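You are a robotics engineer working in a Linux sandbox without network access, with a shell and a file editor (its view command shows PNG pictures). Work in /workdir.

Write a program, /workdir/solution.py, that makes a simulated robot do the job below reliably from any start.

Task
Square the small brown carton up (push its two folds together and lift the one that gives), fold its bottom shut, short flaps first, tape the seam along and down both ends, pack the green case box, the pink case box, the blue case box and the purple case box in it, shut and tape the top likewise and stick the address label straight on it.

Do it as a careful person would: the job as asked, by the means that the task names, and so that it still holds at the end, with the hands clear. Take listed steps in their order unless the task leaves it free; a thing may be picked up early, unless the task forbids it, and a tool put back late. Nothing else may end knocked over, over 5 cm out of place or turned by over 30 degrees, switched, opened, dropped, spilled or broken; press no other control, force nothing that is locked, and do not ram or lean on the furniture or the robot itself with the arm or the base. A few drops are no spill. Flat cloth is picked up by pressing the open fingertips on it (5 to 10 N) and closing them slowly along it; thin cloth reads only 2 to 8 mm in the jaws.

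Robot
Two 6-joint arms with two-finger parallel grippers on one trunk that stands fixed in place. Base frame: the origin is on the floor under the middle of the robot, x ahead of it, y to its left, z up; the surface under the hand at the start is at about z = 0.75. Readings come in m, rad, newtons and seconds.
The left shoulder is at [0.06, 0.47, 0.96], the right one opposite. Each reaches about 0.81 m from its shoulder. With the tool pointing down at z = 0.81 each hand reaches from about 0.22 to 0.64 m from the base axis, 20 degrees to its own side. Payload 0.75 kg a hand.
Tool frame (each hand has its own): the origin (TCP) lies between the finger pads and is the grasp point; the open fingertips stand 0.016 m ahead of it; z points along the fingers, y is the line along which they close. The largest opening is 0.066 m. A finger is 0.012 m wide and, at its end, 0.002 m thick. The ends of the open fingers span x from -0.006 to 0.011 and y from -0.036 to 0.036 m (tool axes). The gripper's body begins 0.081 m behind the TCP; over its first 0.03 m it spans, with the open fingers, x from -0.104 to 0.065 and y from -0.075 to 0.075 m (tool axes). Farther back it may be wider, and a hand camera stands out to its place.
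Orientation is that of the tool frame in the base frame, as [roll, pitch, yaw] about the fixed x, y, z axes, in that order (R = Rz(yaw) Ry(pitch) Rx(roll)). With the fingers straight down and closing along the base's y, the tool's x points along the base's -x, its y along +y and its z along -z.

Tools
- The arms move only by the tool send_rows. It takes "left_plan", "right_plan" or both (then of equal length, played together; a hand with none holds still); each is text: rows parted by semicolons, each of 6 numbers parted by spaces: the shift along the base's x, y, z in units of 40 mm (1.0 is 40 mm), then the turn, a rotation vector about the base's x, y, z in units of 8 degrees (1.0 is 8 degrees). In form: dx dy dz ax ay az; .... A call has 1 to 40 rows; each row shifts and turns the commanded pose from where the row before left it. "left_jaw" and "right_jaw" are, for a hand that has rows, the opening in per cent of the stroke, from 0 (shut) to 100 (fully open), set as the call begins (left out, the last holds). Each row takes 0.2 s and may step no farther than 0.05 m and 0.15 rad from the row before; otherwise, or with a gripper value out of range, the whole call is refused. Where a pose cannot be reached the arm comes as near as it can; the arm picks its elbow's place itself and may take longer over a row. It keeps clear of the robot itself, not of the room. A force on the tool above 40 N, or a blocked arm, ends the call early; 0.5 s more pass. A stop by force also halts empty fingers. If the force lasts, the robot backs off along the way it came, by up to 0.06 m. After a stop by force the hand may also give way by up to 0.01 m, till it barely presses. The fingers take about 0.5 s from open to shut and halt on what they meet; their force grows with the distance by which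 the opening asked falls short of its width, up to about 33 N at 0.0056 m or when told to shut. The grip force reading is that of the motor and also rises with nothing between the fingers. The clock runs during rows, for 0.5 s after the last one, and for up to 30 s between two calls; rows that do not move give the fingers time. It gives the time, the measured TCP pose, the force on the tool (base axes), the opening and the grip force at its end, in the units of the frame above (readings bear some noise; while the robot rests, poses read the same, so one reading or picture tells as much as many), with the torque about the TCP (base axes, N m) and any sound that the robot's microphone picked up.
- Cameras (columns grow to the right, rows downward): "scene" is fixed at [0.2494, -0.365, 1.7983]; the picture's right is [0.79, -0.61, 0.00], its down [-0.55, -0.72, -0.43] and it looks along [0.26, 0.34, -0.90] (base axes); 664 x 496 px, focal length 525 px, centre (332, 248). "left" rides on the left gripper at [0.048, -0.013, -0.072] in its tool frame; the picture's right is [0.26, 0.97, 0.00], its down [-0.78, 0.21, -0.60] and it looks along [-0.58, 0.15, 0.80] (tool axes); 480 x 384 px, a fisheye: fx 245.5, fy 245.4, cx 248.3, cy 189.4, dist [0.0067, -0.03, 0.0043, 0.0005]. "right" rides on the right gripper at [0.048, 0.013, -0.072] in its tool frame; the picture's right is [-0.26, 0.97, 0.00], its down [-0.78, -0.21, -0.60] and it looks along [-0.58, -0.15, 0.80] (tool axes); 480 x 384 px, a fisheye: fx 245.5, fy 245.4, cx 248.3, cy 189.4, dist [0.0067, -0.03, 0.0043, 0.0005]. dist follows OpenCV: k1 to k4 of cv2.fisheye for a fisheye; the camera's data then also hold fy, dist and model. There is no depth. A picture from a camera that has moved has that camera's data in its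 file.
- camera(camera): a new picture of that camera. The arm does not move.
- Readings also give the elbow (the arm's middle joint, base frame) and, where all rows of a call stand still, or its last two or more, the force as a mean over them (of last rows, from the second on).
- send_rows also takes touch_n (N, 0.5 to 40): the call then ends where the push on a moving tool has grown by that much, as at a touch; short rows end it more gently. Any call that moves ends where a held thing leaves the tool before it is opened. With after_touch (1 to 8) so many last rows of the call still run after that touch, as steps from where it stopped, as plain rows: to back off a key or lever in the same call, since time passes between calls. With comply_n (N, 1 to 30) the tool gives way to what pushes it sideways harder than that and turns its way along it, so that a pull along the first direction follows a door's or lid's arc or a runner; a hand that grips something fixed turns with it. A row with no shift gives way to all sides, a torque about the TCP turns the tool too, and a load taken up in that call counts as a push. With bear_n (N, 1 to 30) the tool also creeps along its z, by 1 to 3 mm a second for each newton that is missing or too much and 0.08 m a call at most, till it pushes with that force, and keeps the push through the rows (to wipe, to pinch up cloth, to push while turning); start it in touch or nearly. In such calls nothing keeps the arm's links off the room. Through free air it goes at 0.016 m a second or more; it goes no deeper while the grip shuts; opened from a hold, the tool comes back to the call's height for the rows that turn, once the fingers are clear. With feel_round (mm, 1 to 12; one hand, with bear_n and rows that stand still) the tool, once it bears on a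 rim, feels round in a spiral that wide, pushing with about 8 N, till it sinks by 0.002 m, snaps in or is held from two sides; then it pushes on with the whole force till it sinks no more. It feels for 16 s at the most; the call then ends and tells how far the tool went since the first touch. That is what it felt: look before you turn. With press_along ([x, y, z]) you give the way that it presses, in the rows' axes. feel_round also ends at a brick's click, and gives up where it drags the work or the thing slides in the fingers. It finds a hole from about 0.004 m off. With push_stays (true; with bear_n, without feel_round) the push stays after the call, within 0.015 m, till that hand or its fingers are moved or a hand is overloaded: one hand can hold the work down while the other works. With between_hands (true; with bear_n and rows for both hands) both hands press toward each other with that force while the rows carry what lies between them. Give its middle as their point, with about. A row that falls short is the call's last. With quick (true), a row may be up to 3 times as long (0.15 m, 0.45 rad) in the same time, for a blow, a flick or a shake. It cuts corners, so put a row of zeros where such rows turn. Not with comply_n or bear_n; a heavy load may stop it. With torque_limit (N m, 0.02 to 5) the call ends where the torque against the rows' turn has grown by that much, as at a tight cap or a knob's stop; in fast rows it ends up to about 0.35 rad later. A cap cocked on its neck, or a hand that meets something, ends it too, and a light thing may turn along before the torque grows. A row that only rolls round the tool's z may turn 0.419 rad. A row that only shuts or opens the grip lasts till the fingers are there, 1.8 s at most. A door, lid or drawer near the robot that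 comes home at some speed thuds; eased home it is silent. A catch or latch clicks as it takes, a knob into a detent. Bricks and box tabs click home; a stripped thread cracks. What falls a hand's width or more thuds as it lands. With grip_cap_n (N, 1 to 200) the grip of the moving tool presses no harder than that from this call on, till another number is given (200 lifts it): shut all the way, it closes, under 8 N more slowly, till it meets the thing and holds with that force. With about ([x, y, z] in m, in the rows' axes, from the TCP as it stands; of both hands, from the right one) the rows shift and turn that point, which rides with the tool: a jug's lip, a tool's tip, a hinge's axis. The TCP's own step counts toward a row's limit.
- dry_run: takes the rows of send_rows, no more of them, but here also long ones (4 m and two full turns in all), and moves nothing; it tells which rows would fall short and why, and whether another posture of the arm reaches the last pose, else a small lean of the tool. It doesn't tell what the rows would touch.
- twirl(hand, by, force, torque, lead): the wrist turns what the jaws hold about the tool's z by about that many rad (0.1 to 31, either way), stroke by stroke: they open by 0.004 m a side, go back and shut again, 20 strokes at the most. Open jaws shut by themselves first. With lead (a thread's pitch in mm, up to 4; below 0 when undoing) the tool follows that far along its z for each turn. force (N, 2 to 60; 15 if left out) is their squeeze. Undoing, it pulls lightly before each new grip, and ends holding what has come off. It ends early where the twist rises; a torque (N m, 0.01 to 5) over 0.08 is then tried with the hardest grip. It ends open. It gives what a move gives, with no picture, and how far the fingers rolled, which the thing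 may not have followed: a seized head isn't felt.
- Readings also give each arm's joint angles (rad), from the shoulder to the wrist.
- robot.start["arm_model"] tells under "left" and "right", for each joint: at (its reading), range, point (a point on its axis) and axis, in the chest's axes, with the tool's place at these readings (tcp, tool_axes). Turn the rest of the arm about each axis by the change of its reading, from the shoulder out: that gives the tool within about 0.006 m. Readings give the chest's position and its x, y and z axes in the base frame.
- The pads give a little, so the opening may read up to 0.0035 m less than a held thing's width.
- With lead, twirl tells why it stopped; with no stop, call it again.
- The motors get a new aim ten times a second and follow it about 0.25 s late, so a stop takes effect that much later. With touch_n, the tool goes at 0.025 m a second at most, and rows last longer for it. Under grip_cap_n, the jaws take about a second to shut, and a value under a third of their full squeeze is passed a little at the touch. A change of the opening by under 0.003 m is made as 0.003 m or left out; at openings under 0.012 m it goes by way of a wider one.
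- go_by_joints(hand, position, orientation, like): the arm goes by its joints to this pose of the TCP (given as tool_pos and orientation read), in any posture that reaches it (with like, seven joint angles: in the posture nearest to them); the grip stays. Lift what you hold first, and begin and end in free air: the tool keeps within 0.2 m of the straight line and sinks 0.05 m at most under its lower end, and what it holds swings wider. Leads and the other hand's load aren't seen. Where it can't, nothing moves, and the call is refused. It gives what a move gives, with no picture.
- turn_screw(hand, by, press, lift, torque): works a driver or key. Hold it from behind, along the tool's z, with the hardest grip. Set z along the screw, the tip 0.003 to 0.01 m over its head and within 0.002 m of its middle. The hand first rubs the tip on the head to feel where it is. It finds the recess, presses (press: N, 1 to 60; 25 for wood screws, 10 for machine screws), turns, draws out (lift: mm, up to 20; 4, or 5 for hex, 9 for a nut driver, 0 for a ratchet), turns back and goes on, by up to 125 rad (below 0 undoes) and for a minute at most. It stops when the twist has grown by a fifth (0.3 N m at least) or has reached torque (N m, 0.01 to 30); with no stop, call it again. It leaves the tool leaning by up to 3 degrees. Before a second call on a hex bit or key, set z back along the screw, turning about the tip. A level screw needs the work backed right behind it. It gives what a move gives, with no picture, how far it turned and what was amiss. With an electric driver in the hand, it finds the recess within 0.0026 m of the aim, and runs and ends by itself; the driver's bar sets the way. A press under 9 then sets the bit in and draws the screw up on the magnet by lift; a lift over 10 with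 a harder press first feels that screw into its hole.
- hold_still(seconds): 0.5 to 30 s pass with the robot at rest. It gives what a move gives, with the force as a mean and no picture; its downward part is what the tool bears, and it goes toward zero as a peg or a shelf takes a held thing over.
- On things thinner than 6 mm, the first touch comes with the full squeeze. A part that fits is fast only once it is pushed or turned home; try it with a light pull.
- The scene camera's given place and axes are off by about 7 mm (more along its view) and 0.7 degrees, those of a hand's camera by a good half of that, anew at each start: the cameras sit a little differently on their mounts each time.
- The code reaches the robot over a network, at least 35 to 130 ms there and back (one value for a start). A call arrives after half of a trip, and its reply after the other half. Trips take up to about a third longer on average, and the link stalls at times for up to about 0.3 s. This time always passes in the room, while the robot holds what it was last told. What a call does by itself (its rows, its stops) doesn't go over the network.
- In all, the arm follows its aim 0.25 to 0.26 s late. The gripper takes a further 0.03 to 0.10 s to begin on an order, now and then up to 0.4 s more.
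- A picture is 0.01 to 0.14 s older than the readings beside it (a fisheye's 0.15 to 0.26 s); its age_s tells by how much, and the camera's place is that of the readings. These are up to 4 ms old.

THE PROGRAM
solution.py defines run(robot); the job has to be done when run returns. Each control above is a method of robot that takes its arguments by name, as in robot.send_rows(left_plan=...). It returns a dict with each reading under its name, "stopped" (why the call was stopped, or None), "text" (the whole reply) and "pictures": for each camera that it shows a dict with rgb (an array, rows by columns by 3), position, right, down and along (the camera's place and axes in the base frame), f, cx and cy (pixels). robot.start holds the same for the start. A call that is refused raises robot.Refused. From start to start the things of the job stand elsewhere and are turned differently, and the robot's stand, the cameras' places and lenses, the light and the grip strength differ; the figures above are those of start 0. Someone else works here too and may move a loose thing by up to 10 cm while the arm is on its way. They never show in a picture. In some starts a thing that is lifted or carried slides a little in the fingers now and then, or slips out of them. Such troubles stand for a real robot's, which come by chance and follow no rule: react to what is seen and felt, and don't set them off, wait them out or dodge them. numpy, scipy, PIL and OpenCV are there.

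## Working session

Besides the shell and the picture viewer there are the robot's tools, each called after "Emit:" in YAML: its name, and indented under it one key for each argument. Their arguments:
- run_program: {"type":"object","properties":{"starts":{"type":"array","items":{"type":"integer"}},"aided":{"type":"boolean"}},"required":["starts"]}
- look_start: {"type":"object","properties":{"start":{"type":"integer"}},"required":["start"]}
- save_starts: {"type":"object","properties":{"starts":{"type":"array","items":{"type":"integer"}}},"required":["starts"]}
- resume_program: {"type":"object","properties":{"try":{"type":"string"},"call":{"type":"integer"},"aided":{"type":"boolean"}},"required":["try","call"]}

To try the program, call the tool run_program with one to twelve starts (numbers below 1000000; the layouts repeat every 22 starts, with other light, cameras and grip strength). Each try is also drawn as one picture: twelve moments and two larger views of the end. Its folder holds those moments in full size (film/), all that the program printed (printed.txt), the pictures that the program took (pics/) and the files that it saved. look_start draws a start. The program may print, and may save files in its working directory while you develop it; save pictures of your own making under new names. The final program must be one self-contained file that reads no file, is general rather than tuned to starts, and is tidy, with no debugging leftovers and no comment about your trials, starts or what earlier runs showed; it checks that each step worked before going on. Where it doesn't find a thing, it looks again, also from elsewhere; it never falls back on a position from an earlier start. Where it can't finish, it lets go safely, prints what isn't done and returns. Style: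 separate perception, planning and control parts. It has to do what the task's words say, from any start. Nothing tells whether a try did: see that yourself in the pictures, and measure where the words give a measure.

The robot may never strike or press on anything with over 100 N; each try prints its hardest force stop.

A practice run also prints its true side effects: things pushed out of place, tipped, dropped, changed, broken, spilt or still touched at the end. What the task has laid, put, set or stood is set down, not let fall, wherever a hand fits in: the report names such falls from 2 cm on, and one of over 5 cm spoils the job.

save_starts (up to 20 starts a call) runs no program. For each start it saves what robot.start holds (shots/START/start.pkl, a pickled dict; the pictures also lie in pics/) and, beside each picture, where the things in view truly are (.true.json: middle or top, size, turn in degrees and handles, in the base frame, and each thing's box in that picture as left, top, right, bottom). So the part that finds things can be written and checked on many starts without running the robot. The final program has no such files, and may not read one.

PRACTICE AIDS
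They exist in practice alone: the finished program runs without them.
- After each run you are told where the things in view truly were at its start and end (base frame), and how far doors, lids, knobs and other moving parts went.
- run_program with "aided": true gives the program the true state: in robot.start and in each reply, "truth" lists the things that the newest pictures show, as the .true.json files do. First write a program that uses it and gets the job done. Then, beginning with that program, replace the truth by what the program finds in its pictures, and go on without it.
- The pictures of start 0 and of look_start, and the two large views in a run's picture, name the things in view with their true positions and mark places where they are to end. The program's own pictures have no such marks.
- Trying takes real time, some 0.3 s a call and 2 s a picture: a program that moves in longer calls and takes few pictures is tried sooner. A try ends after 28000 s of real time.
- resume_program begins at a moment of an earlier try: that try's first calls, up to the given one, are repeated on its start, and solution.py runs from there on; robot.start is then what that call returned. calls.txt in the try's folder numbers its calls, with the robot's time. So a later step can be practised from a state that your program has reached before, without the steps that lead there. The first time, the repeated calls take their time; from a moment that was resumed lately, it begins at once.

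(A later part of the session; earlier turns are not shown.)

Emit:
run_program:
  starts: [134,135,136,137,138,139,140,141,142,143,144,145]

```text
start 134: the program ran to its end; ended at 1587 s after 807 calls; force stops 0; side effects: none; picture: runs/152_start134/film.png
truly, at the start (base frame, m): green case box middle [0.392, 0.154, 0.769], turned 98.0 degrees; small brown carton inside top [0.427, -0.042, 0.838], turned -107.0 degrees; pink case box middle [0.309, 0.292, 0.769], turned 46.0 degrees; blue case box middle [0.506, 0.171, 0.769], turned 63.0 degrees; purple case box middle [0.628, -0.281, 0.769], turned 67.0 degrees; address label middle [0.65, 0.155, 0.825], turned -60.0 degrees; small brown carton back bottom flap middle [0.331, -0.191, 0.762], turned to 0.0 degrees (shut 90.0, open 0.0); small brown carton front bottom flap middle [0.38, -0.028, 0.752], turned to 0.0 degrees (shut 90.0, open 0.0); small brown carton left bottom flap middle [0.394, 0.004, 0.759], turned to 0.0 degrees (shut 90.0, open 0.0); small brown carton back wall middle [0.421, -0.218, 0.762], turned to 178.0 degrees (shut 90.0, open 0.0); small brown carton left wall middle [0.48, -0.022, 0.759], turned to 2.0 degrees (shut 90.0, open 0.0); small brown carton back top flap middle [0.511, -0.245, 0.762], turned to 0.0 degrees (shut 90.0, open 0.0); small brown carton front top flap middle [0.56, -0.082, 0.752], turned to 0.0 degrees (shut 90.0, open 0.0); small brown carton left top flap middle [0.566, -0.048, 0.759], turned to 0.0 degrees (shut 90.0, open 0.0); label feeder middle [0.673, 0.168, 0.787], turned -60.0 degrees; red tape gun middle [0.449, -0.453, 0.779], turned 5.0 degrees
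truly, at the end (base frame, m): small brown carton middle [0.482, -0.081, 0.802], turned -35.0 degrees; address label middle [0.408, -0.187, 0.855], turned -125.0 degrees; red tape gun middle [0.444, -0.447, 0.779], turned 3.0 degrees
truly, parts that move: small brown carton back bottom flap turns from 90 (shut) to 0 (open) degrees: 0 at the start, -0.8 to 90.3 on the way, 90 at the end; small brown carton front bottom flap turns from 90 (shut) to 0 (open) degrees: 0 at the start, 0 to 90.3 on the way, 90 at the end; small brown carton left bottom flap turns from 90 (shut) to 0 (open) degrees: 0 at the start, 0 to 137.2 on the way, 89.7 at the end; small brown carton back wall turns from 90 (shut) to 0 (open) degrees: 178 at the start, 45 to 178 on the way, 92.2 at the end; small brown carton left wall turns from 90 (shut) to 0 (open) degrees: 2 at the start, 2 to 135 on the way, 87.8 at the end; small brown carton back top flap turns from 90 (shut) to 0 (open) degrees: 0 at the start, 0 to 90.3 on the way, 90.2 at the end; small brown carton front top flap turns from 90 (shut) to 0 (open) degrees: 0 at the start, -0.2 to 90.3 on the way, 90.2 at the end; small brown carton left top flap turns from 90 (shut) to 0 (open) degrees: 0 at the start, 0 to 124 on the way, 89.9 at the end
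The job is done.

start 135: the program ran to its end; ended at 1634 s after 807 calls; force stops 0; side effects: none; picture: runs/152_start135/film.png
truly, at the start (base frame, m): green case box middle [0.385, 0.203, 0.769], turned 4.0 degrees; small brown carton inside top [0.392, -0.067, 0.838], turned -93.0 degrees; pink case box middle [0.504, 0.169, 0.769], turned -90.0 degrees; blue case box middle [0.62, 0.096, 0.769], turned 49.0 degrees; purple case box middle [0.657, -0.251, 0.769], turned 134.0 degrees; address label middle [0.652, 0.243, 0.825], turned -73.0 degrees; small brown carton back bottom flap middle [0.334, -0.234, 0.762], turned to 0.0 degrees (shut 90.0, open 0.0); small brown carton back wall middle [0.428, -0.239, 0.762], turned to 178.0 degrees (shut 90.0, open 0.0); small brown carton front bottom flap middle [0.343, -0.064, 0.752], turned to 0.0 degrees (shut 90.0, open 0.0); small brown carton left bottom flap middle [0.349, -0.029, 0.759], turned to 0.0 degrees (shut 90.0, open 0.0); small brown carton left wall middle [0.439, -0.034, 0.759], turned to 2.0 degrees (shut 90.0, open 0.0); small brown carton back top flap middle [0.522, -0.244, 0.762], turned to 0.0 degrees (shut 90.0, open 0.0); small brown carton front top flap middle [0.531, -0.074, 0.752], turned to 0.0 degrees (shut 90.0, open 0.0); small brown carton left top flap middle [0.529, -0.039, 0.759], turned to 0.0 degrees (shut 90.0, open 0.0); red tape gun middle [0.499, -0.453, 0.779], turned 5.0 degrees
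truly, at the end (base frame, m): small brown carton middle [0.479, -0.087, 0.802], turned -36.0 degrees; address label middle [0.405, -0.192, 0.855], turned -127.0 degrees
truly, parts that move: small brown carton back bottom flap turns from 90 (shut) to 0 (open) degrees: 0 at the start, -3.5 to 90.3 on the way, 90 at the end; small brown carton back wall turns from 90 (shut) to 0 (open) degrees: 178 at the start, 45 to 178 on the way, 92.1 at the end; small brown carton front bottom flap turns from 90 (shut) to 0 (open) degrees: 0 at the start, 0 to 90.3 on the way, 90 at the end; small brown carton left bottom flap turns from 90 (shut) to 0 (open) degrees: 0 at the start, 0 to 136.1 on the way, 89.7 at the end; small brown carton left wall turns from 90 (shut) to 0 (open) degrees: 2 at the start, 2 to 135 on the way, 87.9 at the end; small brown carton back top flap turns from 90 (shut) to 0 (open) degrees: 0 at the start, 0 to 90.3 on the way, 90.3 at the end; small brown carton front top flap turns from 90 (shut) to 0 (open) degrees: 0 at the start, -0.3 to 90.3 on the way, 90.2 at the end; small brown carton left top flap turns from 90 (shut) to 0 (open) degrees: 0 at the start, 0 to 125.7 on the way, 90 at the end
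Trouble at "clear blue": stopped in row 7 (right hand): the held thing left the tool; the commanded pose is now the measured one
The job is done.

start 136: the program ran to its end; ended at 1564 s after 797 calls; force stops 0; side effects: none; picture: runs/152_start136/film.png
truly, at the start (base frame, m): small brown carton middle [0.423, -0.273, 0.752], turned -83.0 degrees; green case box middle [0.354, -0.101, 0.769], turned -177.0 degrees; small brown carton inside top [0.379, -0.279, 0.838], turned -83.0 degrees; pink case box middle [0.322, 0.063, 0.769], turned -89.0 degrees; blue case box middle [0.494, 0.013, 0.769], turned -60.0 degrees; purple case box middle [0.634, -0.129, 0.769], turned -96.0 degrees; address label middle [0.611, 0.042, 0.825], turned -78.0 degrees; small brown carton left wall middle [0.419, -0.239, 0.759], turned to 2.0 degrees (shut 90.0, open 0.0); small brown carton left bottom flap middle [0.33, -0.25, 0.759], turned to 0.0 degrees (shut 90.0, open 0.0); small brown carton front bottom flap middle [0.33, -0.285, 0.752], turned to 0.0 degrees (shut 90.0, open 0.0); small brown carton left top flap middle [0.508, -0.227, 0.759], turned to 0.0 degrees (shut 90.0, open 0.0); small brown carton front top flap middle [0.516, -0.262, 0.752], turned to 0.0 degrees (shut 90.0, open 0.0); small brown carton back wall middle [0.445, -0.442, 0.762], turned to 178.0 degrees (shut 90.0, open 0.0); small brown carton back bottom flap middle [0.352, -0.454, 0.762], turned to 0.0 degrees (shut 90.0, open 0.0); small brown carton back top flap middle [0.538, -0.43, 0.762], turned to 0.0 degrees (shut 90.0, open 0.0); label feeder middle [0.636, 0.047, 0.787], turned -78.0 degrees
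truly, at the end (base frame, m): small brown carton middle [0.48, -0.082, 0.802], turned -35.0 degrees; address label middle [0.409, -0.192, 0.855], turned -125.0 degrees
truly, parts that move: small brown carton left wall turns from 90 (shut) to 0 (open) degrees: 2 at the start, 2 to 135 on the way, 87.8 at the end; small brown carton left bottom flap turns from 90 (shut) to 0 (open) degrees: 0 at the start, 0 to 135.6 on the way, 89.7 at the end; small brown carton front bottom flap turns from 90 (shut) to 0 (open) degrees: 0 at the start, 0 to 90.3 on the way, 90 at the end; small brown carton left top flap turns from 90 (shut) to 0 (open) degrees: 0 at the start, 0 to 124.3 on the way, 90 at the end; small brown carton front top flap turns from 90 (shut) to 0 (open) degrees: 0 at the start, -0.5 to 90.3 on the way, 90.2 at the end; small brown carton back wall turns from 90 (shut) to 0 (open) degrees: 178 at the start, 45 to 178 on the way, 92.2 at the end; small brown carton back bottom flap turns from 90 (shut) to 0 (open) degrees: 0 at the start, -3.6 to 90.3 on the way, 90 at the end; small brown carton back top flap turns from 90 (shut) to 0 (open) degrees: 0 at the start, 0 to 90.3 on the way, 90.2 at the end
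The job is done.

start 137: the program ran to its end; ended at 1466 s after 797 calls; force stops 0; side effects: none; picture: runs/152_start137/film.png
truly, at the start (base frame, m): small brown carton middle [0.417, -0.055, 0.752], turned -91.0 degrees; green case box middle [0.323, 0.17, 0.769], turned -17.0 degrees; small brown carton inside top [0.372, -0.055, 0.838], turned -91.0 degrees; pink case box middle [0.305, 0.282, 0.769], turned -92.0 degrees; blue case box middle [0.47, 0.201, 0.769], turned -138.0 degrees; purple case box middle [0.638, 0.11, 0.769], turned 177.0 degrees; address label middle [0.623, 0.223, 0.825], turned -84.0 degrees; small brown carton left bottom flap middle [0.328, -0.019, 0.759], turned to 0.0 degrees (shut 90.0, open 0.0); small brown carton front bottom flap middle [0.323, -0.054, 0.752], turned to 0.0 degrees (shut 90.0, open 0.0); small brown carton left wall middle [0.417, -0.02, 0.759], turned to 2.0 degrees (shut 90.0, open 0.0); small brown carton left top flap middle [0.507, -0.022, 0.759], turned to 0.0 degrees (shut 90.0, open 0.0); small brown carton front top flap middle [0.511, -0.057, 0.752], turned to 0.0 degrees (shut 90.0, open 0.0); small brown carton back bottom flap middle [0.321, -0.224, 0.762], turned to 0.0 degrees (shut 90.0, open 0.0); small brown carton back wall middle [0.414, -0.225, 0.762], turned to 178.0 degrees (shut 90.0, open 0.0); small brown carton back top flap middle [0.508, -0.227, 0.762], turned to 0.0 degrees (shut 90.0, open 0.0); label feeder middle [0.648, 0.226, 0.787], turned -84.0 degrees
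truly, at the end (base frame, m): small brown carton middle [0.386, -0.231, 0.886], turned -34.0 degrees; green case box middle [0.404, 0.56, 0.769], turned 14.0 degrees; small brown carton inside top [0.434, -0.159, 0.931], turned -34.0 degrees; pink case box middle [0.403, 0.439, 0.769], turned -5.0 degrees; blue case box middle [0.545, 0.441, 0.769], turned 176.0 degrees; purple case box middle [0.545, 0.561, 0.769], turned -155.0 degrees; address label middle [0.623, 0.223, 0.825], turned -84.0 degrees; small brown carton front bottom flap middle [0.41, -0.195, 0.937], turned to 90.2 degrees (shut 90.0, open 0.0); small brown carton right bottom flap middle [0.503, -0.203, 0.933], turned to 90.0 degrees (shut 90.0, open 0.0)
truly, parts that move: small brown carton left bottom flap turns from 90 (shut) to 0 (open) degrees: 0 at the start, 0 to 136.9 on the way, 90 at the end; small brown carton front bottom flap turns from 90 (shut) to 0 (open) degrees: 0 at the start, 0 to 90.3 on the way, 90.2 at the end; small brown carton left wall turns from 90 (shut) to 0 (open) degrees: 2 at the start, 2 to 135 on the way, 87.7 at the end; small brown carton left top flap turns from 90 (shut) to 0 (open) degrees: 0 at the start, 0 to 0 on the way, -0 at the end; small brown carton front top flap turns from 90 (shut) to 0 (open) degrees: 0 at the start, -0.1 to 1.4 on the way, 0.1 at the end; small brown carton back bottom flap turns from 90 (shut) to 0 (open) degrees: 0 at the start, -5.3 to 90.3 on the way, 90.3 at the end; small brown carton back wall turns from 90 (shut) to 0 (open) degrees: 178 at the start, 45 to 178 on the way, 92.3 at the end; small brown carton back top flap turns from 90 (shut) to 0 (open) degrees: 0 at the start, 0 to 1.5 on the way, 0.9 at the end
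Trouble at "clear blue": stopped in row 5 (left hand): the held thing left the tool; the commanded pose is now the measured one
Trouble at "gun back": stopped in row 25 (right hand): the held thing left the tool; the commanded pose is now the measured one
Trouble at "recover": not found: gun
Trouble at "recover": not found: gun
Trouble at "recover": not found: gun
Trouble at "recover": not found: gun
Trouble at "recover": not found: gun
Trouble at "recover": not found: gun
Trouble at "recover": not found: gun
Trouble at "recover": not found: gun
Trouble at "recover": not found: gun
Trouble at "recover": not found: gun
Not done: shutting and taping the bottom, shutting and taping the top, packing the green box, packing the pink box, packing the blue box, packing the purple box, putting the tape gun back, sticking the label on straight

start 138: the program ran to its end; ended at 1637 s after 851 calls; force stops 0; side effects: none; picture: runs/152_start138/film.png
truly, at the start (base frame, m): green case box middle [0.347, 0.157, 0.769], turned 0.0 degrees; small brown carton inside top [0.435, -0.035, 0.838], turned -90.0 degrees; pink case box middle [0.393, 0.293, 0.769], turned 163.0 degrees; blue case box middle [0.502, 0.21, 0.769], turned -87.0 degrees; purple case box middle [0.699, -0.167, 0.769], turned 71.0 degrees; address label middle [0.625, 0.21, 0.825], turned -90.0 degrees; small brown carton left bottom flap middle [0.39, 0.0, 0.759], turned to 0.0 degrees (shut 90.0, open 0.0); small brown carton front bottom flap middle [0.386, -0.035, 0.752], turned to 0.0 degrees (shut 90.0, open 0.0); small brown carton left wall middle [0.48, 0.0, 0.759], turned to 2.0 degrees (shut 90.0, open 0.0); small brown carton back bottom flap middle [0.386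, -0.205, 0.762], turned to 0.0 degrees (shut 90.0, open 0.0); small brown carton back wall middle [0.48, -0.205, 0.762], turned to 178.0 degrees (shut 90.0, open 0.0); small brown carton left top flap middle [0.57, 0.0, 0.759], turned to 0.0 degrees (shut 90.0, open 0.0); label feeder middle [0.651, 0.21, 0.787], turned -90.0 degrees; small brown carton front top flap middle [0.574, -0.035, 0.752], turned to 0.0 degrees (shut 90.0, open 0.0); small brown carton back top flap middle [0.574, -0.205, 0.762], turned to 0.0 degrees (shut 90.0, open 0.0)
truly, at the end (base frame, m): small brown carton middle [0.478, -0.09, 0.802], turned -37.0 degrees; address label middle [0.401, -0.195, 0.855], turned -127.0 degrees
truly, parts that move: small brown carton left bottom flap turns from 90 (shut) to 0 (open) degrees: 0 at the start, 0 to 134 on the way, 89.7 at the end; small brown carton front bottom flap turns from 90 (shut) to 0 (open) degrees: 0 at the start, 0 to 90.3 on the way, 90 at the end; small brown carton left wall turns from 90 (shut) to 0 (open) degrees: 2 at the start, 2 to 135 on the way, 87.8 at the end; small brown carton back bottom flap turns from 90 (shut) to 0 (open) degrees: 0 at the start, -0.3 to 90.3 on the way, 90 at the end; small brown carton back wall turns from 90 (shut) to 0 (open) degrees: 178 at the start, 45 to 178 on the way, 92.2 at the end; small brown carton left top flap turns from 90 (shut) to 0 (open) degrees: 0 at the start, 0 to 123 on the way, 90 at the end; small brown carton front top flap turns from 90 (shut) to 0 (open) degrees: 0 at the start, -0.4 to 90.3 on the way, 90.2 at the end; small brown carton back top flap turns from 90 (shut) to 0 (open) degrees: 0 at the start, -0.4 to 90.3 on the way, 90.3 at the end
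Trouble at "pink": stopped in row 8 (left hand): the held thing left the tool; the commanded pose is now the measured one
The job is done.

start 139: the program ran to its end; ended at 1578 s after 824 calls; force stops 0; side effects: none; picture: runs/152_start139/film.png
truly, at the start (base frame, m): green case box middle [0.406, 0.201, 0.769], turned 83.0 degrees; small brown carton inside top [0.42, 0.017, 0.838], turned -103.0 degrees; pink case box middle [0.347, 0.336, 0.769], turned -52.0 degrees; blue case box middle [0.53, 0.302, 0.769], turned -90.0 degrees; purple case box middle [0.649, -0.229, 0.769], turned 103.0 degrees; address label middle [0.632, 0.248, 0.825], turned -113.0 degrees; small brown carton back bottom flap middle [0.335, -0.139, 0.762], turned to 0.0 degrees (shut 90.0, open 0.0); small brown carton front bottom flap middle [0.372, 0.027, 0.752], turned to 0.0 degrees (shut 90.0, open 0.0); small brown carton left bottom flap middle [0.384, 0.061, 0.759], turned to 0.0 degrees (shut 90.0, open 0.0); small brown carton back wall middle [0.427, -0.159, 0.762], turned to 178.0 degrees (shut 90.0, open 0.0); small brown carton left wall middle [0.472, 0.041, 0.759], turned to 2.0 degrees (shut 90.0, open 0.0); small brown carton back top flap middle [0.519, -0.179, 0.762], turned to 0.0 degrees (shut 90.0, open 0.0); small brown carton front top flap middle [0.556, -0.014, 0.752], turned to 0.0 degrees (shut 90.0, open 0.0); small brown carton left top flap middle [0.559, 0.022, 0.759], turned to 0.0 degrees (shut 90.0, open 0.0); label feeder middle [0.656, 0.237, 0.787], turned -113.0 degrees; red tape gun middle [0.499, -0.403, 0.779], turned 5.0 degrees
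truly, at the end (base frame, m): small brown carton middle [0.48, -0.085, 0.802], turned -35.0 degrees; address label middle [0.407, -0.193, 0.855], turned -126.0 degrees
truly, parts that move: small brown carton back bottom flap turns from 90 (shut) to 0 (open) degrees: 0 at the start, -4.5 to 90.3 on the way, 90 at the end; small brown carton front bottom flap turns from 90 (shut) to 0 (open) degrees: 0 at the start, 0 to 90.3 on the way, 90 at the end; small brown carton left bottom flap turns from 90 (shut) to 0 (open) degrees: 0 at the start, 0 to 137.2 on the way, 89.7 at the end; small brown carton back wall turns from 90 (shut) to 0 (open) degrees: 178 at the start, 45 to 178 on the way, 92.1 at the end; small brown carton left wall turns from 90 (shut) to 0 (open) degrees: 2 at the start, 2 to 135 on the way, 87.9 at the end; small brown carton back top flap turns from 90 (shut) to 0 (open) degrees: 0 at the start, -1 to 90.3 on the way, 90.3 at the end; small brown carton front top flap turns from 90 (shut) to 0 (open) degrees: 0 at the start, -1.5 to 90.3 on the way, 90.2 at the end; small brown carton left top flap turns from 90 (shut) to 0 (open) degrees: 0 at the start, 0 to 122.5 on the way, 90 at the end
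The job is done.

start 140: the program ran to its end; ended at 1579 s after 764 calls; force stops 0; side effects: none; picture: runs/152_start140/film.png
truly, at the start (base frame, m): green case box middle [0.451, 0.189, 0.769], turned -3.0 degrees; small brown carton inside top [0.437, -0.008, 0.838], turned -107.0 degrees; pink case box middle [0.299, 0.241, 0.769], turned -93.0 degrees; blue case box middle [0.458, 0.324, 0.769], turned 115.0 degrees; purple case box middle [0.654, -0.245, 0.769], turned -114.0 degrees; address label middle [0.601, 0.209, 0.825], turned -69.0 degrees; small brown carton back bottom flap middle [0.341, -0.157, 0.762], turned to 0.0 degrees (shut 90.0, open 0.0); small brown carton front bottom flap middle [0.39, 0.006, 0.752], turned to 0.0 degrees (shut 90.0, open 0.0); small brown carton left bottom flap middle [0.403, 0.038, 0.759], turned to 0.0 degrees (shut 90.0, open 0.0); small brown carton back wall middle [0.431, -0.184, 0.762], turned to 178.0 degrees (shut 90.0, open 0.0); small brown carton left wall middle [0.49, 0.013, 0.759], turned to 2.0 degrees (shut 90.0, open 0.0); small brown carton back top flap middle [0.521, -0.21, 0.762], turned to 0.0 degrees (shut 90.0, open 0.0); small brown carton front top flap middle [0.57, -0.048, 0.752], turned to 0.0 degrees (shut 90.0, open 0.0); small brown carton left top flap middle [0.576, -0.013, 0.759], turned to 0.0 degrees (shut 90.0, open 0.0); label feeder middle [0.625, 0.218, 0.787], turned -69.0 degrees
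truly, at the end (base frame, m): small brown carton middle [0.479, -0.085, 0.802], turned -35.0 degrees; address label middle [0.405, -0.192, 0.855], turned -125.0 degrees; red tape gun middle [0.439, -0.455, 0.779], turned 8.0 degrees
truly, parts that move: small brown carton back bottom flap turns from 90 (shut) to 0 (open) degrees: 0 at the start, -3.9 to 90.3 on the way, 90 at the end; small brown carton front bottom flap turns from 90 (shut) to 0 (open) degrees: 0 at the start, 0 to 90.3 on the way, 90 at the end; small brown carton left bottom flap turns from 90 (shut) to 0 (open) degrees: 0 at the start, 0 to 137.5 on the way, 89.7 at the end; small brown carton back wall turns from 90 (shut) to 0 (open) degrees: 178 at the start, 45 to 178 on the way, 92.2 at the end; small brown carton left wall turns from 90 (shut) to 0 (open) degrees: 2 at the start, 2 to 135 on the way, 87.8 at the end; small brown carton back top flap turns from 90 (shut) to 0 (open) degrees: 0 at the start, 0 to 90.3 on the way, 90.2 at the end; small brown carton front top flap turns from 90 (shut) to 0 (open) degrees: 0 at the start, -0.6 to 90.3 on the way, 90.2 at the end; small brown carton left top flap turns from 90 (shut) to 0 (open) degrees: 0 at the start, 0 to 125.2 on the way, 90 at the end
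The job is done.

start 141: the program ran to its end; ended at 1527 s after 784 calls; force stops 0; side effects: none; picture: runs/152_start141/film.png
truly, at the start (base frame, m): small brown carton middle [0.424, -0.052, 0.752], turned -92.0 degrees; green case box middle [0.452, 0.158, 0.769], turned 160.0 degrees; small brown carton inside top [0.38, -0.051, 0.838], turned -92.0 degrees; pink case box middle [0.32, 0.205, 0.769], turned -113.0 degrees; blue case box middle [0.462, 0.27, 0.769], turned -177.0 degrees; purple case box middle [0.609, -0.24, 0.769], turned -79.0 degrees; address label middle [0.644, 0.19, 0.825], turned -59.0 degrees; small brown carton back bottom flap middle [0.324, -0.218, 0.762], turned to 0.0 degrees (shut 90.0, open 0.0); small brown carton front bottom flap middle [0.33, -0.049, 0.752], turned to 0.0 degrees (shut 90.0, open 0.0); small brown carton back wall middle [0.417, -0.222, 0.762], turned to 178.0 degrees (shut 90.0, open 0.0); small brown carton left bottom flap middle [0.336, -0.014, 0.759], turned to 0.0 degrees (shut 90.0, open 0.0); small brown carton left wall middle [0.425, -0.017, 0.759], turned to 2.0 degrees (shut 90.0, open 0.0); small brown carton back top flap middle [0.511, -0.226, 0.762], turned to 0.0 degrees (shut 90.0, open 0.0); small brown carton front top flap middle [0.518, -0.056, 0.752], turned to 0.0 degrees (shut 90.0, open 0.0); small brown carton left top flap middle [0.515, -0.021, 0.759], turned to 0.0 degrees (shut 90.0, open 0.0); label feeder middle [0.666, 0.203, 0.787], turned -59.0 degrees
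truly, at the end (base frame, m): small brown carton middle [0.484, -0.08, 0.802], turned -34.0 degrees; address label middle [0.41, -0.186, 0.855], turned -125.0 degrees; red tape gun middle [0.451, -0.453, 0.779], turned 7.0 degrees
truly, parts that move: small brown carton back bottom flap turns from 90 (shut) to 0 (open) degrees: 0 at the start, -5 to 90.3 on the way, 90 at the end; small brown carton front bottom flap turns from 90 (shut) to 0 (open) degrees: 0 at the start, 0 to 90.3 on the way, 90 at the end; small brown carton back wall turns from 90 (shut) to 0 (open) degrees: 178 at the start, 45 to 178 on the way, 92.2 at the end; small brown carton left bottom flap turns from 90 (shut) to 0 (open) degrees: 0 at the start, 0 to 135.7 on the way, 89.7 at the end; small brown carton left wall turns from 90 (shut) to 0 (open) degrees: 2 at the start, 2 to 135 on the way, 87.8 at the end; small brown carton back top flap turns from 90 (shut) to 0 (open) degrees: 0 at the start, -0.7 to 90.3 on the way, 90.3 at the end; small brown carton front top flap turns from 90 (shut) to 0 (open) degrees: 0 at the start, -0.4 to 90.3 on the way, 90.2 at the end; small brown carton left top flap turns from 90 (shut) to 0 (open) degrees: 0 at the start, 0 to 127.9 on the way, 90 at the end
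The job is done.

start 142: the program ran to its end; ended at 1556 s after 784 calls; force stops 0; side effects: none; picture: runs/152_start142/film.png
truly, at the start (base frame, m): green case box middle [0.376, 0.188, 0.769], turned -58.0 degrees; small brown carton inside top [0.45, -0.041, 0.838], turned -98.0 degrees; pink case box middle [0.411, 0.342, 0.769], turned 22.0 degrees; blue case box middle [0.493, 0.157, 0.769], turned -77.0 degrees; purple case box middle [0.672, -0.129, 0.769], turned 75.0 degrees; address label middle [0.607, 0.192, 0.825], turned -71.0 degrees; small brown carton back bottom flap middle [0.379, -0.203, 0.762], turned to 0.0 degrees (shut 90.0, open 0.0); small brown carton front bottom flap middle [0.401, -0.034, 0.752], turned to 0.0 degrees (shut 90.0, open 0.0); small brown carton left bottom flap middle [0.409, 0.0, 0.759], turned to 0.0 degrees (shut 90.0, open 0.0); small brown carton back wall middle [0.472, -0.215, 0.762], turned to 178.0 degrees (shut 90.0, open 0.0); small brown carton left wall middle [0.499, -0.012, 0.759], turned to 2.0 degrees (shut 90.0, open 0.0); small brown carton left top flap middle [0.588, -0.024, 0.759], turned to 0.0 degrees (shut 90.0, open 0.0); small brown carton back top flap middle [0.565, -0.227, 0.762], turned to 0.0 degrees (shut 90.0, open 0.0); small brown carton front top flap middle [0.587, -0.059, 0.752], turned to 0.0 degrees (shut 90.0, open 0.0); label feeder middle [0.631, 0.201, 0.787], turned -71.0 degrees
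truly, at the end (base frame, m): small brown carton middle [0.484, -0.093, 0.802], turned -38.0 degrees; address label middle [0.406, -0.194, 0.855], turned -128.0 degrees
truly, parts that move: small brown carton back bottom flap turns from 90 (shut) to 0 (open) degrees: 0 at the start, -0.9 to 90.3 on the way, 90 at the end; small brown carton front bottom flap turns from 90 (shut) to 0 (open) degrees: 0 at the start, 0 to 90.3 on the way, 90 at the end; small brown carton left bottom flap turns from 90 (shut) to 0 (open) degrees: 0 at the start, 0 to 136.3 on the way, 89.7 at the end; small brown carton back wall turns from 90 (shut) to 0 (open) degrees: 178 at the start, 45 to 178 on the way, 92.2 at the end; small brown carton left wall turns from 90 (shut) to 0 (open) degrees: 2 at the start, 2 to 135 on the way, 87.8 at the end; small brown carton left top flap turns from 90 (shut) to 0 (open) degrees: 0 at the start, 0 to 127.3 on the way, 90 at the end; small brown carton back top flap turns from 90 (shut) to 0 (open) degrees: 0 at the start, 0 to 90.3 on the way, 90.3 at the end; small brown carton front top flap turns from 90 (shut) to 0 (open) degrees: 0 at the start, -0.6 to 90.3 on the way, 90.2 at the end
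The job is done.

start 143: the program ran to its end; ended at 1571 s after 795 calls; force stops 0; side effects: none; picture: runs/152_start143/film.png
truly, at the start (base frame, m): small brown carton middle [0.437, -0.079, 0.752], turned -72.0 degrees; green case box middle [0.424, 0.127, 0.769], turned 76.0 degrees; small brown carton inside top [0.394, -0.092, 0.838], turned -72.0 degrees; pink case box middle [0.428, 0.249, 0.769], turned 7.0 degrees; blue case box middle [0.56, 0.272, 0.769], turned -70.0 degrees; purple case box middle [0.692, -0.267, 0.769], turned 123.0 degrees; address label middle [0.609, 0.129, 0.825], turned -114.0 degrees; small brown carton back bottom flap middle [0.399, -0.269, 0.762], turned to 0.0 degrees (shut 90.0, open 0.0); small brown carton front bottom flap middle [0.348, -0.107, 0.752], turned to 0.0 degrees (shut 90.0, open 0.0); small brown carton left bottom flap middle [0.341, -0.073, 0.759], turned to 0.0 degrees (shut 90.0, open 0.0); small brown carton back wall middle [0.488, -0.241, 0.762], turned to 178.0 degrees (shut 90.0, open 0.0); small brown carton left wall middle [0.426, -0.045, 0.759], turned to 2.0 degrees (shut 90.0, open 0.0); small brown carton back top flap middle [0.578, -0.212, 0.762], turned to 0.0 degrees (shut 90.0, open 0.0); small brown carton front top flap middle [0.526, -0.05, 0.752], turned to 0.0 degrees (shut 90.0, open 0.0); small brown carton left top flap middle [0.512, -0.018, 0.759], turned to 0.0 degrees (shut 90.0, open 0.0); label feeder middle [0.633, 0.119, 0.787], turned -114.0 degrees
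truly, at the end (base frame, m): small brown carton middle [0.48, -0.084, 0.802], turned -35.0 degrees; address label middle [0.406, -0.192, 0.855], turned -126.0 degrees; red tape gun middle [0.487, -0.499, 0.779], turned 0.0 degrees; small brown carton back top flap middle [0.41, -0.194, 0.853], turned to 90.3 degrees (shut 90.0, open 0.0)
truly, parts that move: small brown carton back bottom flap turns from 90 (shut) to 0 (open) degrees: 0 at the start, -2.7 to 90.3 on the way, 90 at the end; small brown carton front bottom flap turns from 90 (shut) to 0 (open) degrees: 0 at the start, 0 to 90.3 on the way, 90 at the end; small brown carton left bottom flap turns from 90 (shut) to 0 (open) degrees: 0 at the start, 0 to 136.5 on the way, 89.7 at the end; small brown carton back wall turns from 90 (shut) to 0 (open) degrees: 178 at the start, 45 to 178 on the way, 92.2 at the end; small brown carton left wall turns from 90 (shut) to 0 (open) degrees: 2 at the start, 2 to 135 on the way, 87.8 at the end; small brown carton back top flap turns from 90 (shut) to 0 (open) degrees: 0 at the start, 0 to 90.3 on the way, 90.3 at the end; small brown carton front top flap turns from 90 (shut) to 0 (open) degrees: 0 at the start, -0.8 to 90.3 on the way, 90.2 at the end; small brown carton left top flap turns from 90 (shut) to 0 (open) degrees: 0 at the start, 0 to 123.7 on the way, 90 at the end
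The job is done.

start 144: the program ran to its end; ended at 1654 s after 812 calls; force stops 0; side effects: none; picture: runs/152_start144/film.png
truly, at the start (base frame, m): green case box middle [0.321, 0.163, 0.769], turned 154.0 degrees; small brown carton inside top [0.424, -0.045, 0.838], turned -100.0 degrees; pink case box middle [0.347, 0.341, 0.769], turned 16.0 degrees; blue case box middle [0.507, 0.17, 0.769], turned -122.0 degrees; purple case box middle [0.644, -0.156, 0.769], turned 162.0 degrees; address label middle [0.654, 0.166, 0.825], turned -104.0 degrees; small brown carton front bottom flap middle [0.375, -0.036, 0.752], turned to 0.0 degrees (shut 90.0, open 0.0); small brown carton left bottom flap middle [0.385, -0.003, 0.759], turned to 0.0 degrees (shut 90.0, open 0.0); small brown carton back bottom flap middle [0.345, -0.204, 0.762], turned to 0.0 degrees (shut 90.0, open 0.0); small brown carton left wall middle [0.474, -0.018, 0.759], turned to 2.0 degrees (shut 90.0, open 0.0); small brown carton back wall middle [0.438, -0.22, 0.762], turned to 178.0 degrees (shut 90.0, open 0.0); small brown carton left top flap middle [0.562, -0.034, 0.759], turned to 0.0 degrees (shut 90.0, open 0.0); small brown carton front top flap middle [0.56, -0.07, 0.752], turned to 0.0 degrees (shut 90.0, open 0.0); small brown carton back top flap middle [0.53, -0.237, 0.762], turned to 0.0 degrees (shut 90.0, open 0.0); label feeder middle [0.679, 0.159, 0.787], turned -104.0 degrees
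truly, at the end (base frame, m): small brown carton middle [0.49, -0.082, 0.802], turned -36.0 degrees; address label middle [0.418, -0.188, 0.855], turned -126.0 degrees; red tape gun middle [0.445, -0.449, 0.779], turned 8.0 degrees
truly, parts that move: small brown carton front bottom flap turns from 90 (shut) to 0 (open) degrees: 0 at the start, 0 to 90.3 on the way, 90 at the end; small brown carton left bottom flap turns from 90 (shut) to 0 (open) degrees: 0 at the start, 0 to 136.6 on the way, 89.7 at the end; small brown carton back bottom flap turns from 90 (shut) to 0 (open) degrees: 0 at the start, -4.8 to 90.3 on the way, 90 at the end; small brown carton left wall turns from 90 (shut) to 0 (open) degrees: 2 at the start, 2 to 135 on the way, 87.8 at the end; small brown carton back wall turns from 90 (shut) to 0 (open) degrees: 178 at the start, 45 to 178 on the way, 92.2 at the end; small brown carton left top flap turns from 90 (shut) to 0 (open) degrees: 0 at the start, 0 to 124.3 on the way, 90 at the end; small brown carton front top flap turns from 90 (shut) to 0 (open) degrees: 0 at the start, -1 to 90.3 on the way, 90.2 at the end; small brown carton back top flap turns from 90 (shut) to 0 (open) degrees: 0 at the start, 0 to 90.3 on the way, 90.3 at the end
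Trouble at "pink": stopped in row 5 (left hand): the held thing left the tool; the commanded pose is now the measured one
The job is done.

start 145: the program ran to its end; ended at 1572 s after 802 calls; force stops 0; side effects: none; picture: runs/152_start145/film.png
truly, at the start (base frame, m): small brown carton middle [0.417, -0.082, 0.752], turned -75.0 degrees; green case box middle [0.511, 0.143, 0.769], turned -108.0 degrees; small brown carton inside top [0.374, -0.094, 0.838], turned -75.0 degrees; pink case box middle [0.373, 0.13, 0.769], turned -22.0 degrees; blue case box middle [0.533, 0.284, 0.769], turned -180.0 degrees; purple case box middle [0.701, -0.221, 0.769], turned -95.0 degrees; address label middle [0.65, 0.098, 0.825], turned -105.0 degrees; small brown carton left bottom flap middle [0.321, -0.072, 0.759], turned to 0.0 degrees (shut 90.0, open 0.0); small brown carton front bottom flap middle [0.327, -0.107, 0.752], turned to 0.0 degrees (shut 90.0, open 0.0); small brown carton left wall middle [0.408, -0.048, 0.759], turned to 2.0 degrees (shut 90.0, open 0.0); small brown carton back bottom flap middle [0.371, -0.271, 0.762], turned to 0.0 degrees (shut 90.0, open 0.0); small brown carton left top flap middle [0.495, -0.025, 0.759], turned to 0.0 degrees (shut 90.0, open 0.0); small brown carton back wall middle [0.462, -0.246, 0.762], turned to 178.0 degrees (shut 90.0, open 0.0); small brown carton front top flap middle [0.508, -0.058, 0.752], turned to 0.0 degrees (shut 90.0, open 0.0); small brown carton back top flap middle [0.552, -0.222, 0.762], turned to 0.0 degrees (shut 90.0, open 0.0)
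truly, at the end (base frame, m): small brown carton middle [0.487, -0.091, 0.802], turned -37.0 degrees; address label middle [0.409, -0.195, 0.855], turned -127.0 degrees
truly, parts that move: small brown carton left bottom flap turns from 90 (shut) to 0 (open) degrees: 0 at the start, 0 to 135.5 on the way, 89.7 at the end; small brown carton front bottom flap turns from 90 (shut) to 0 (open) degrees: 0 at the start, 0 to 90.3 on the way, 90 at the end; small brown carton left wall turns from 90 (shut) to 0 (open) degrees: 2 at the start, 2 to 135 on the way, 87.8 at the end; small brown carton back bottom flap turns from 90 (shut) to 0 (open) degrees: 0 at the start, -5.5 to 90.3 on the way, 90 at the end; small brown carton left top flap turns from 90 (shut) to 0 (open) degrees: 0 at the start, 0 to 126.7 on the way, 90 at the end; small brown carton back wall turns from 90 (shut) to 0 (open) degrees: 178 at the start, 45 to 178 on the way, 92.2 at the end; small brown carton front top flap turns from 90 (shut) to 0 (open) degrees: 0 at the start, -0.2 to 90.3 on the way, 90.2 at the end; small brown carton back top flap turns from 90 (shut) to 0 (open) degrees: 0 at the start, 0 to 90.3 on the way, 90.3 at the end
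The job is done.
```

```bash
cd /workdir && python3 tools/fin.py 152; ls runs/152_start137 | head; tail -60 runs/152_start137/calls.txt | cut -c1-150 | head -5; grep -n "left the tool" -r runs/152_start137/calls.txt | cut -c1-200
```

```text
134 inspections {0: 1, 1: 1}
135 inspections {0: 1, 1: 1}
136 inspections {0: 1, 1: 1}
137 inspections {}
138 inspections {0: 1, 1: 1}
139 inspections {0: 1, 1: 1}
140 inspections {0: 1, 1: 1}
141 inspections {0: 1, 1: 1}
142 inspections {0: 1, 1: 1}
143 inspections {0: 1, 1: 1}
144 inspections {0: 1, 1: 1}
145 inspections {0: 1, 1: 1}
calls.txt
film
film.png
pics
printed.txt
solution.py
738 1368.3 s send_rows
739 1369.3 s send_rows
740 1369.4 s camera
741 1372.2 s send_rows
742 1373.2 s send_rows
```

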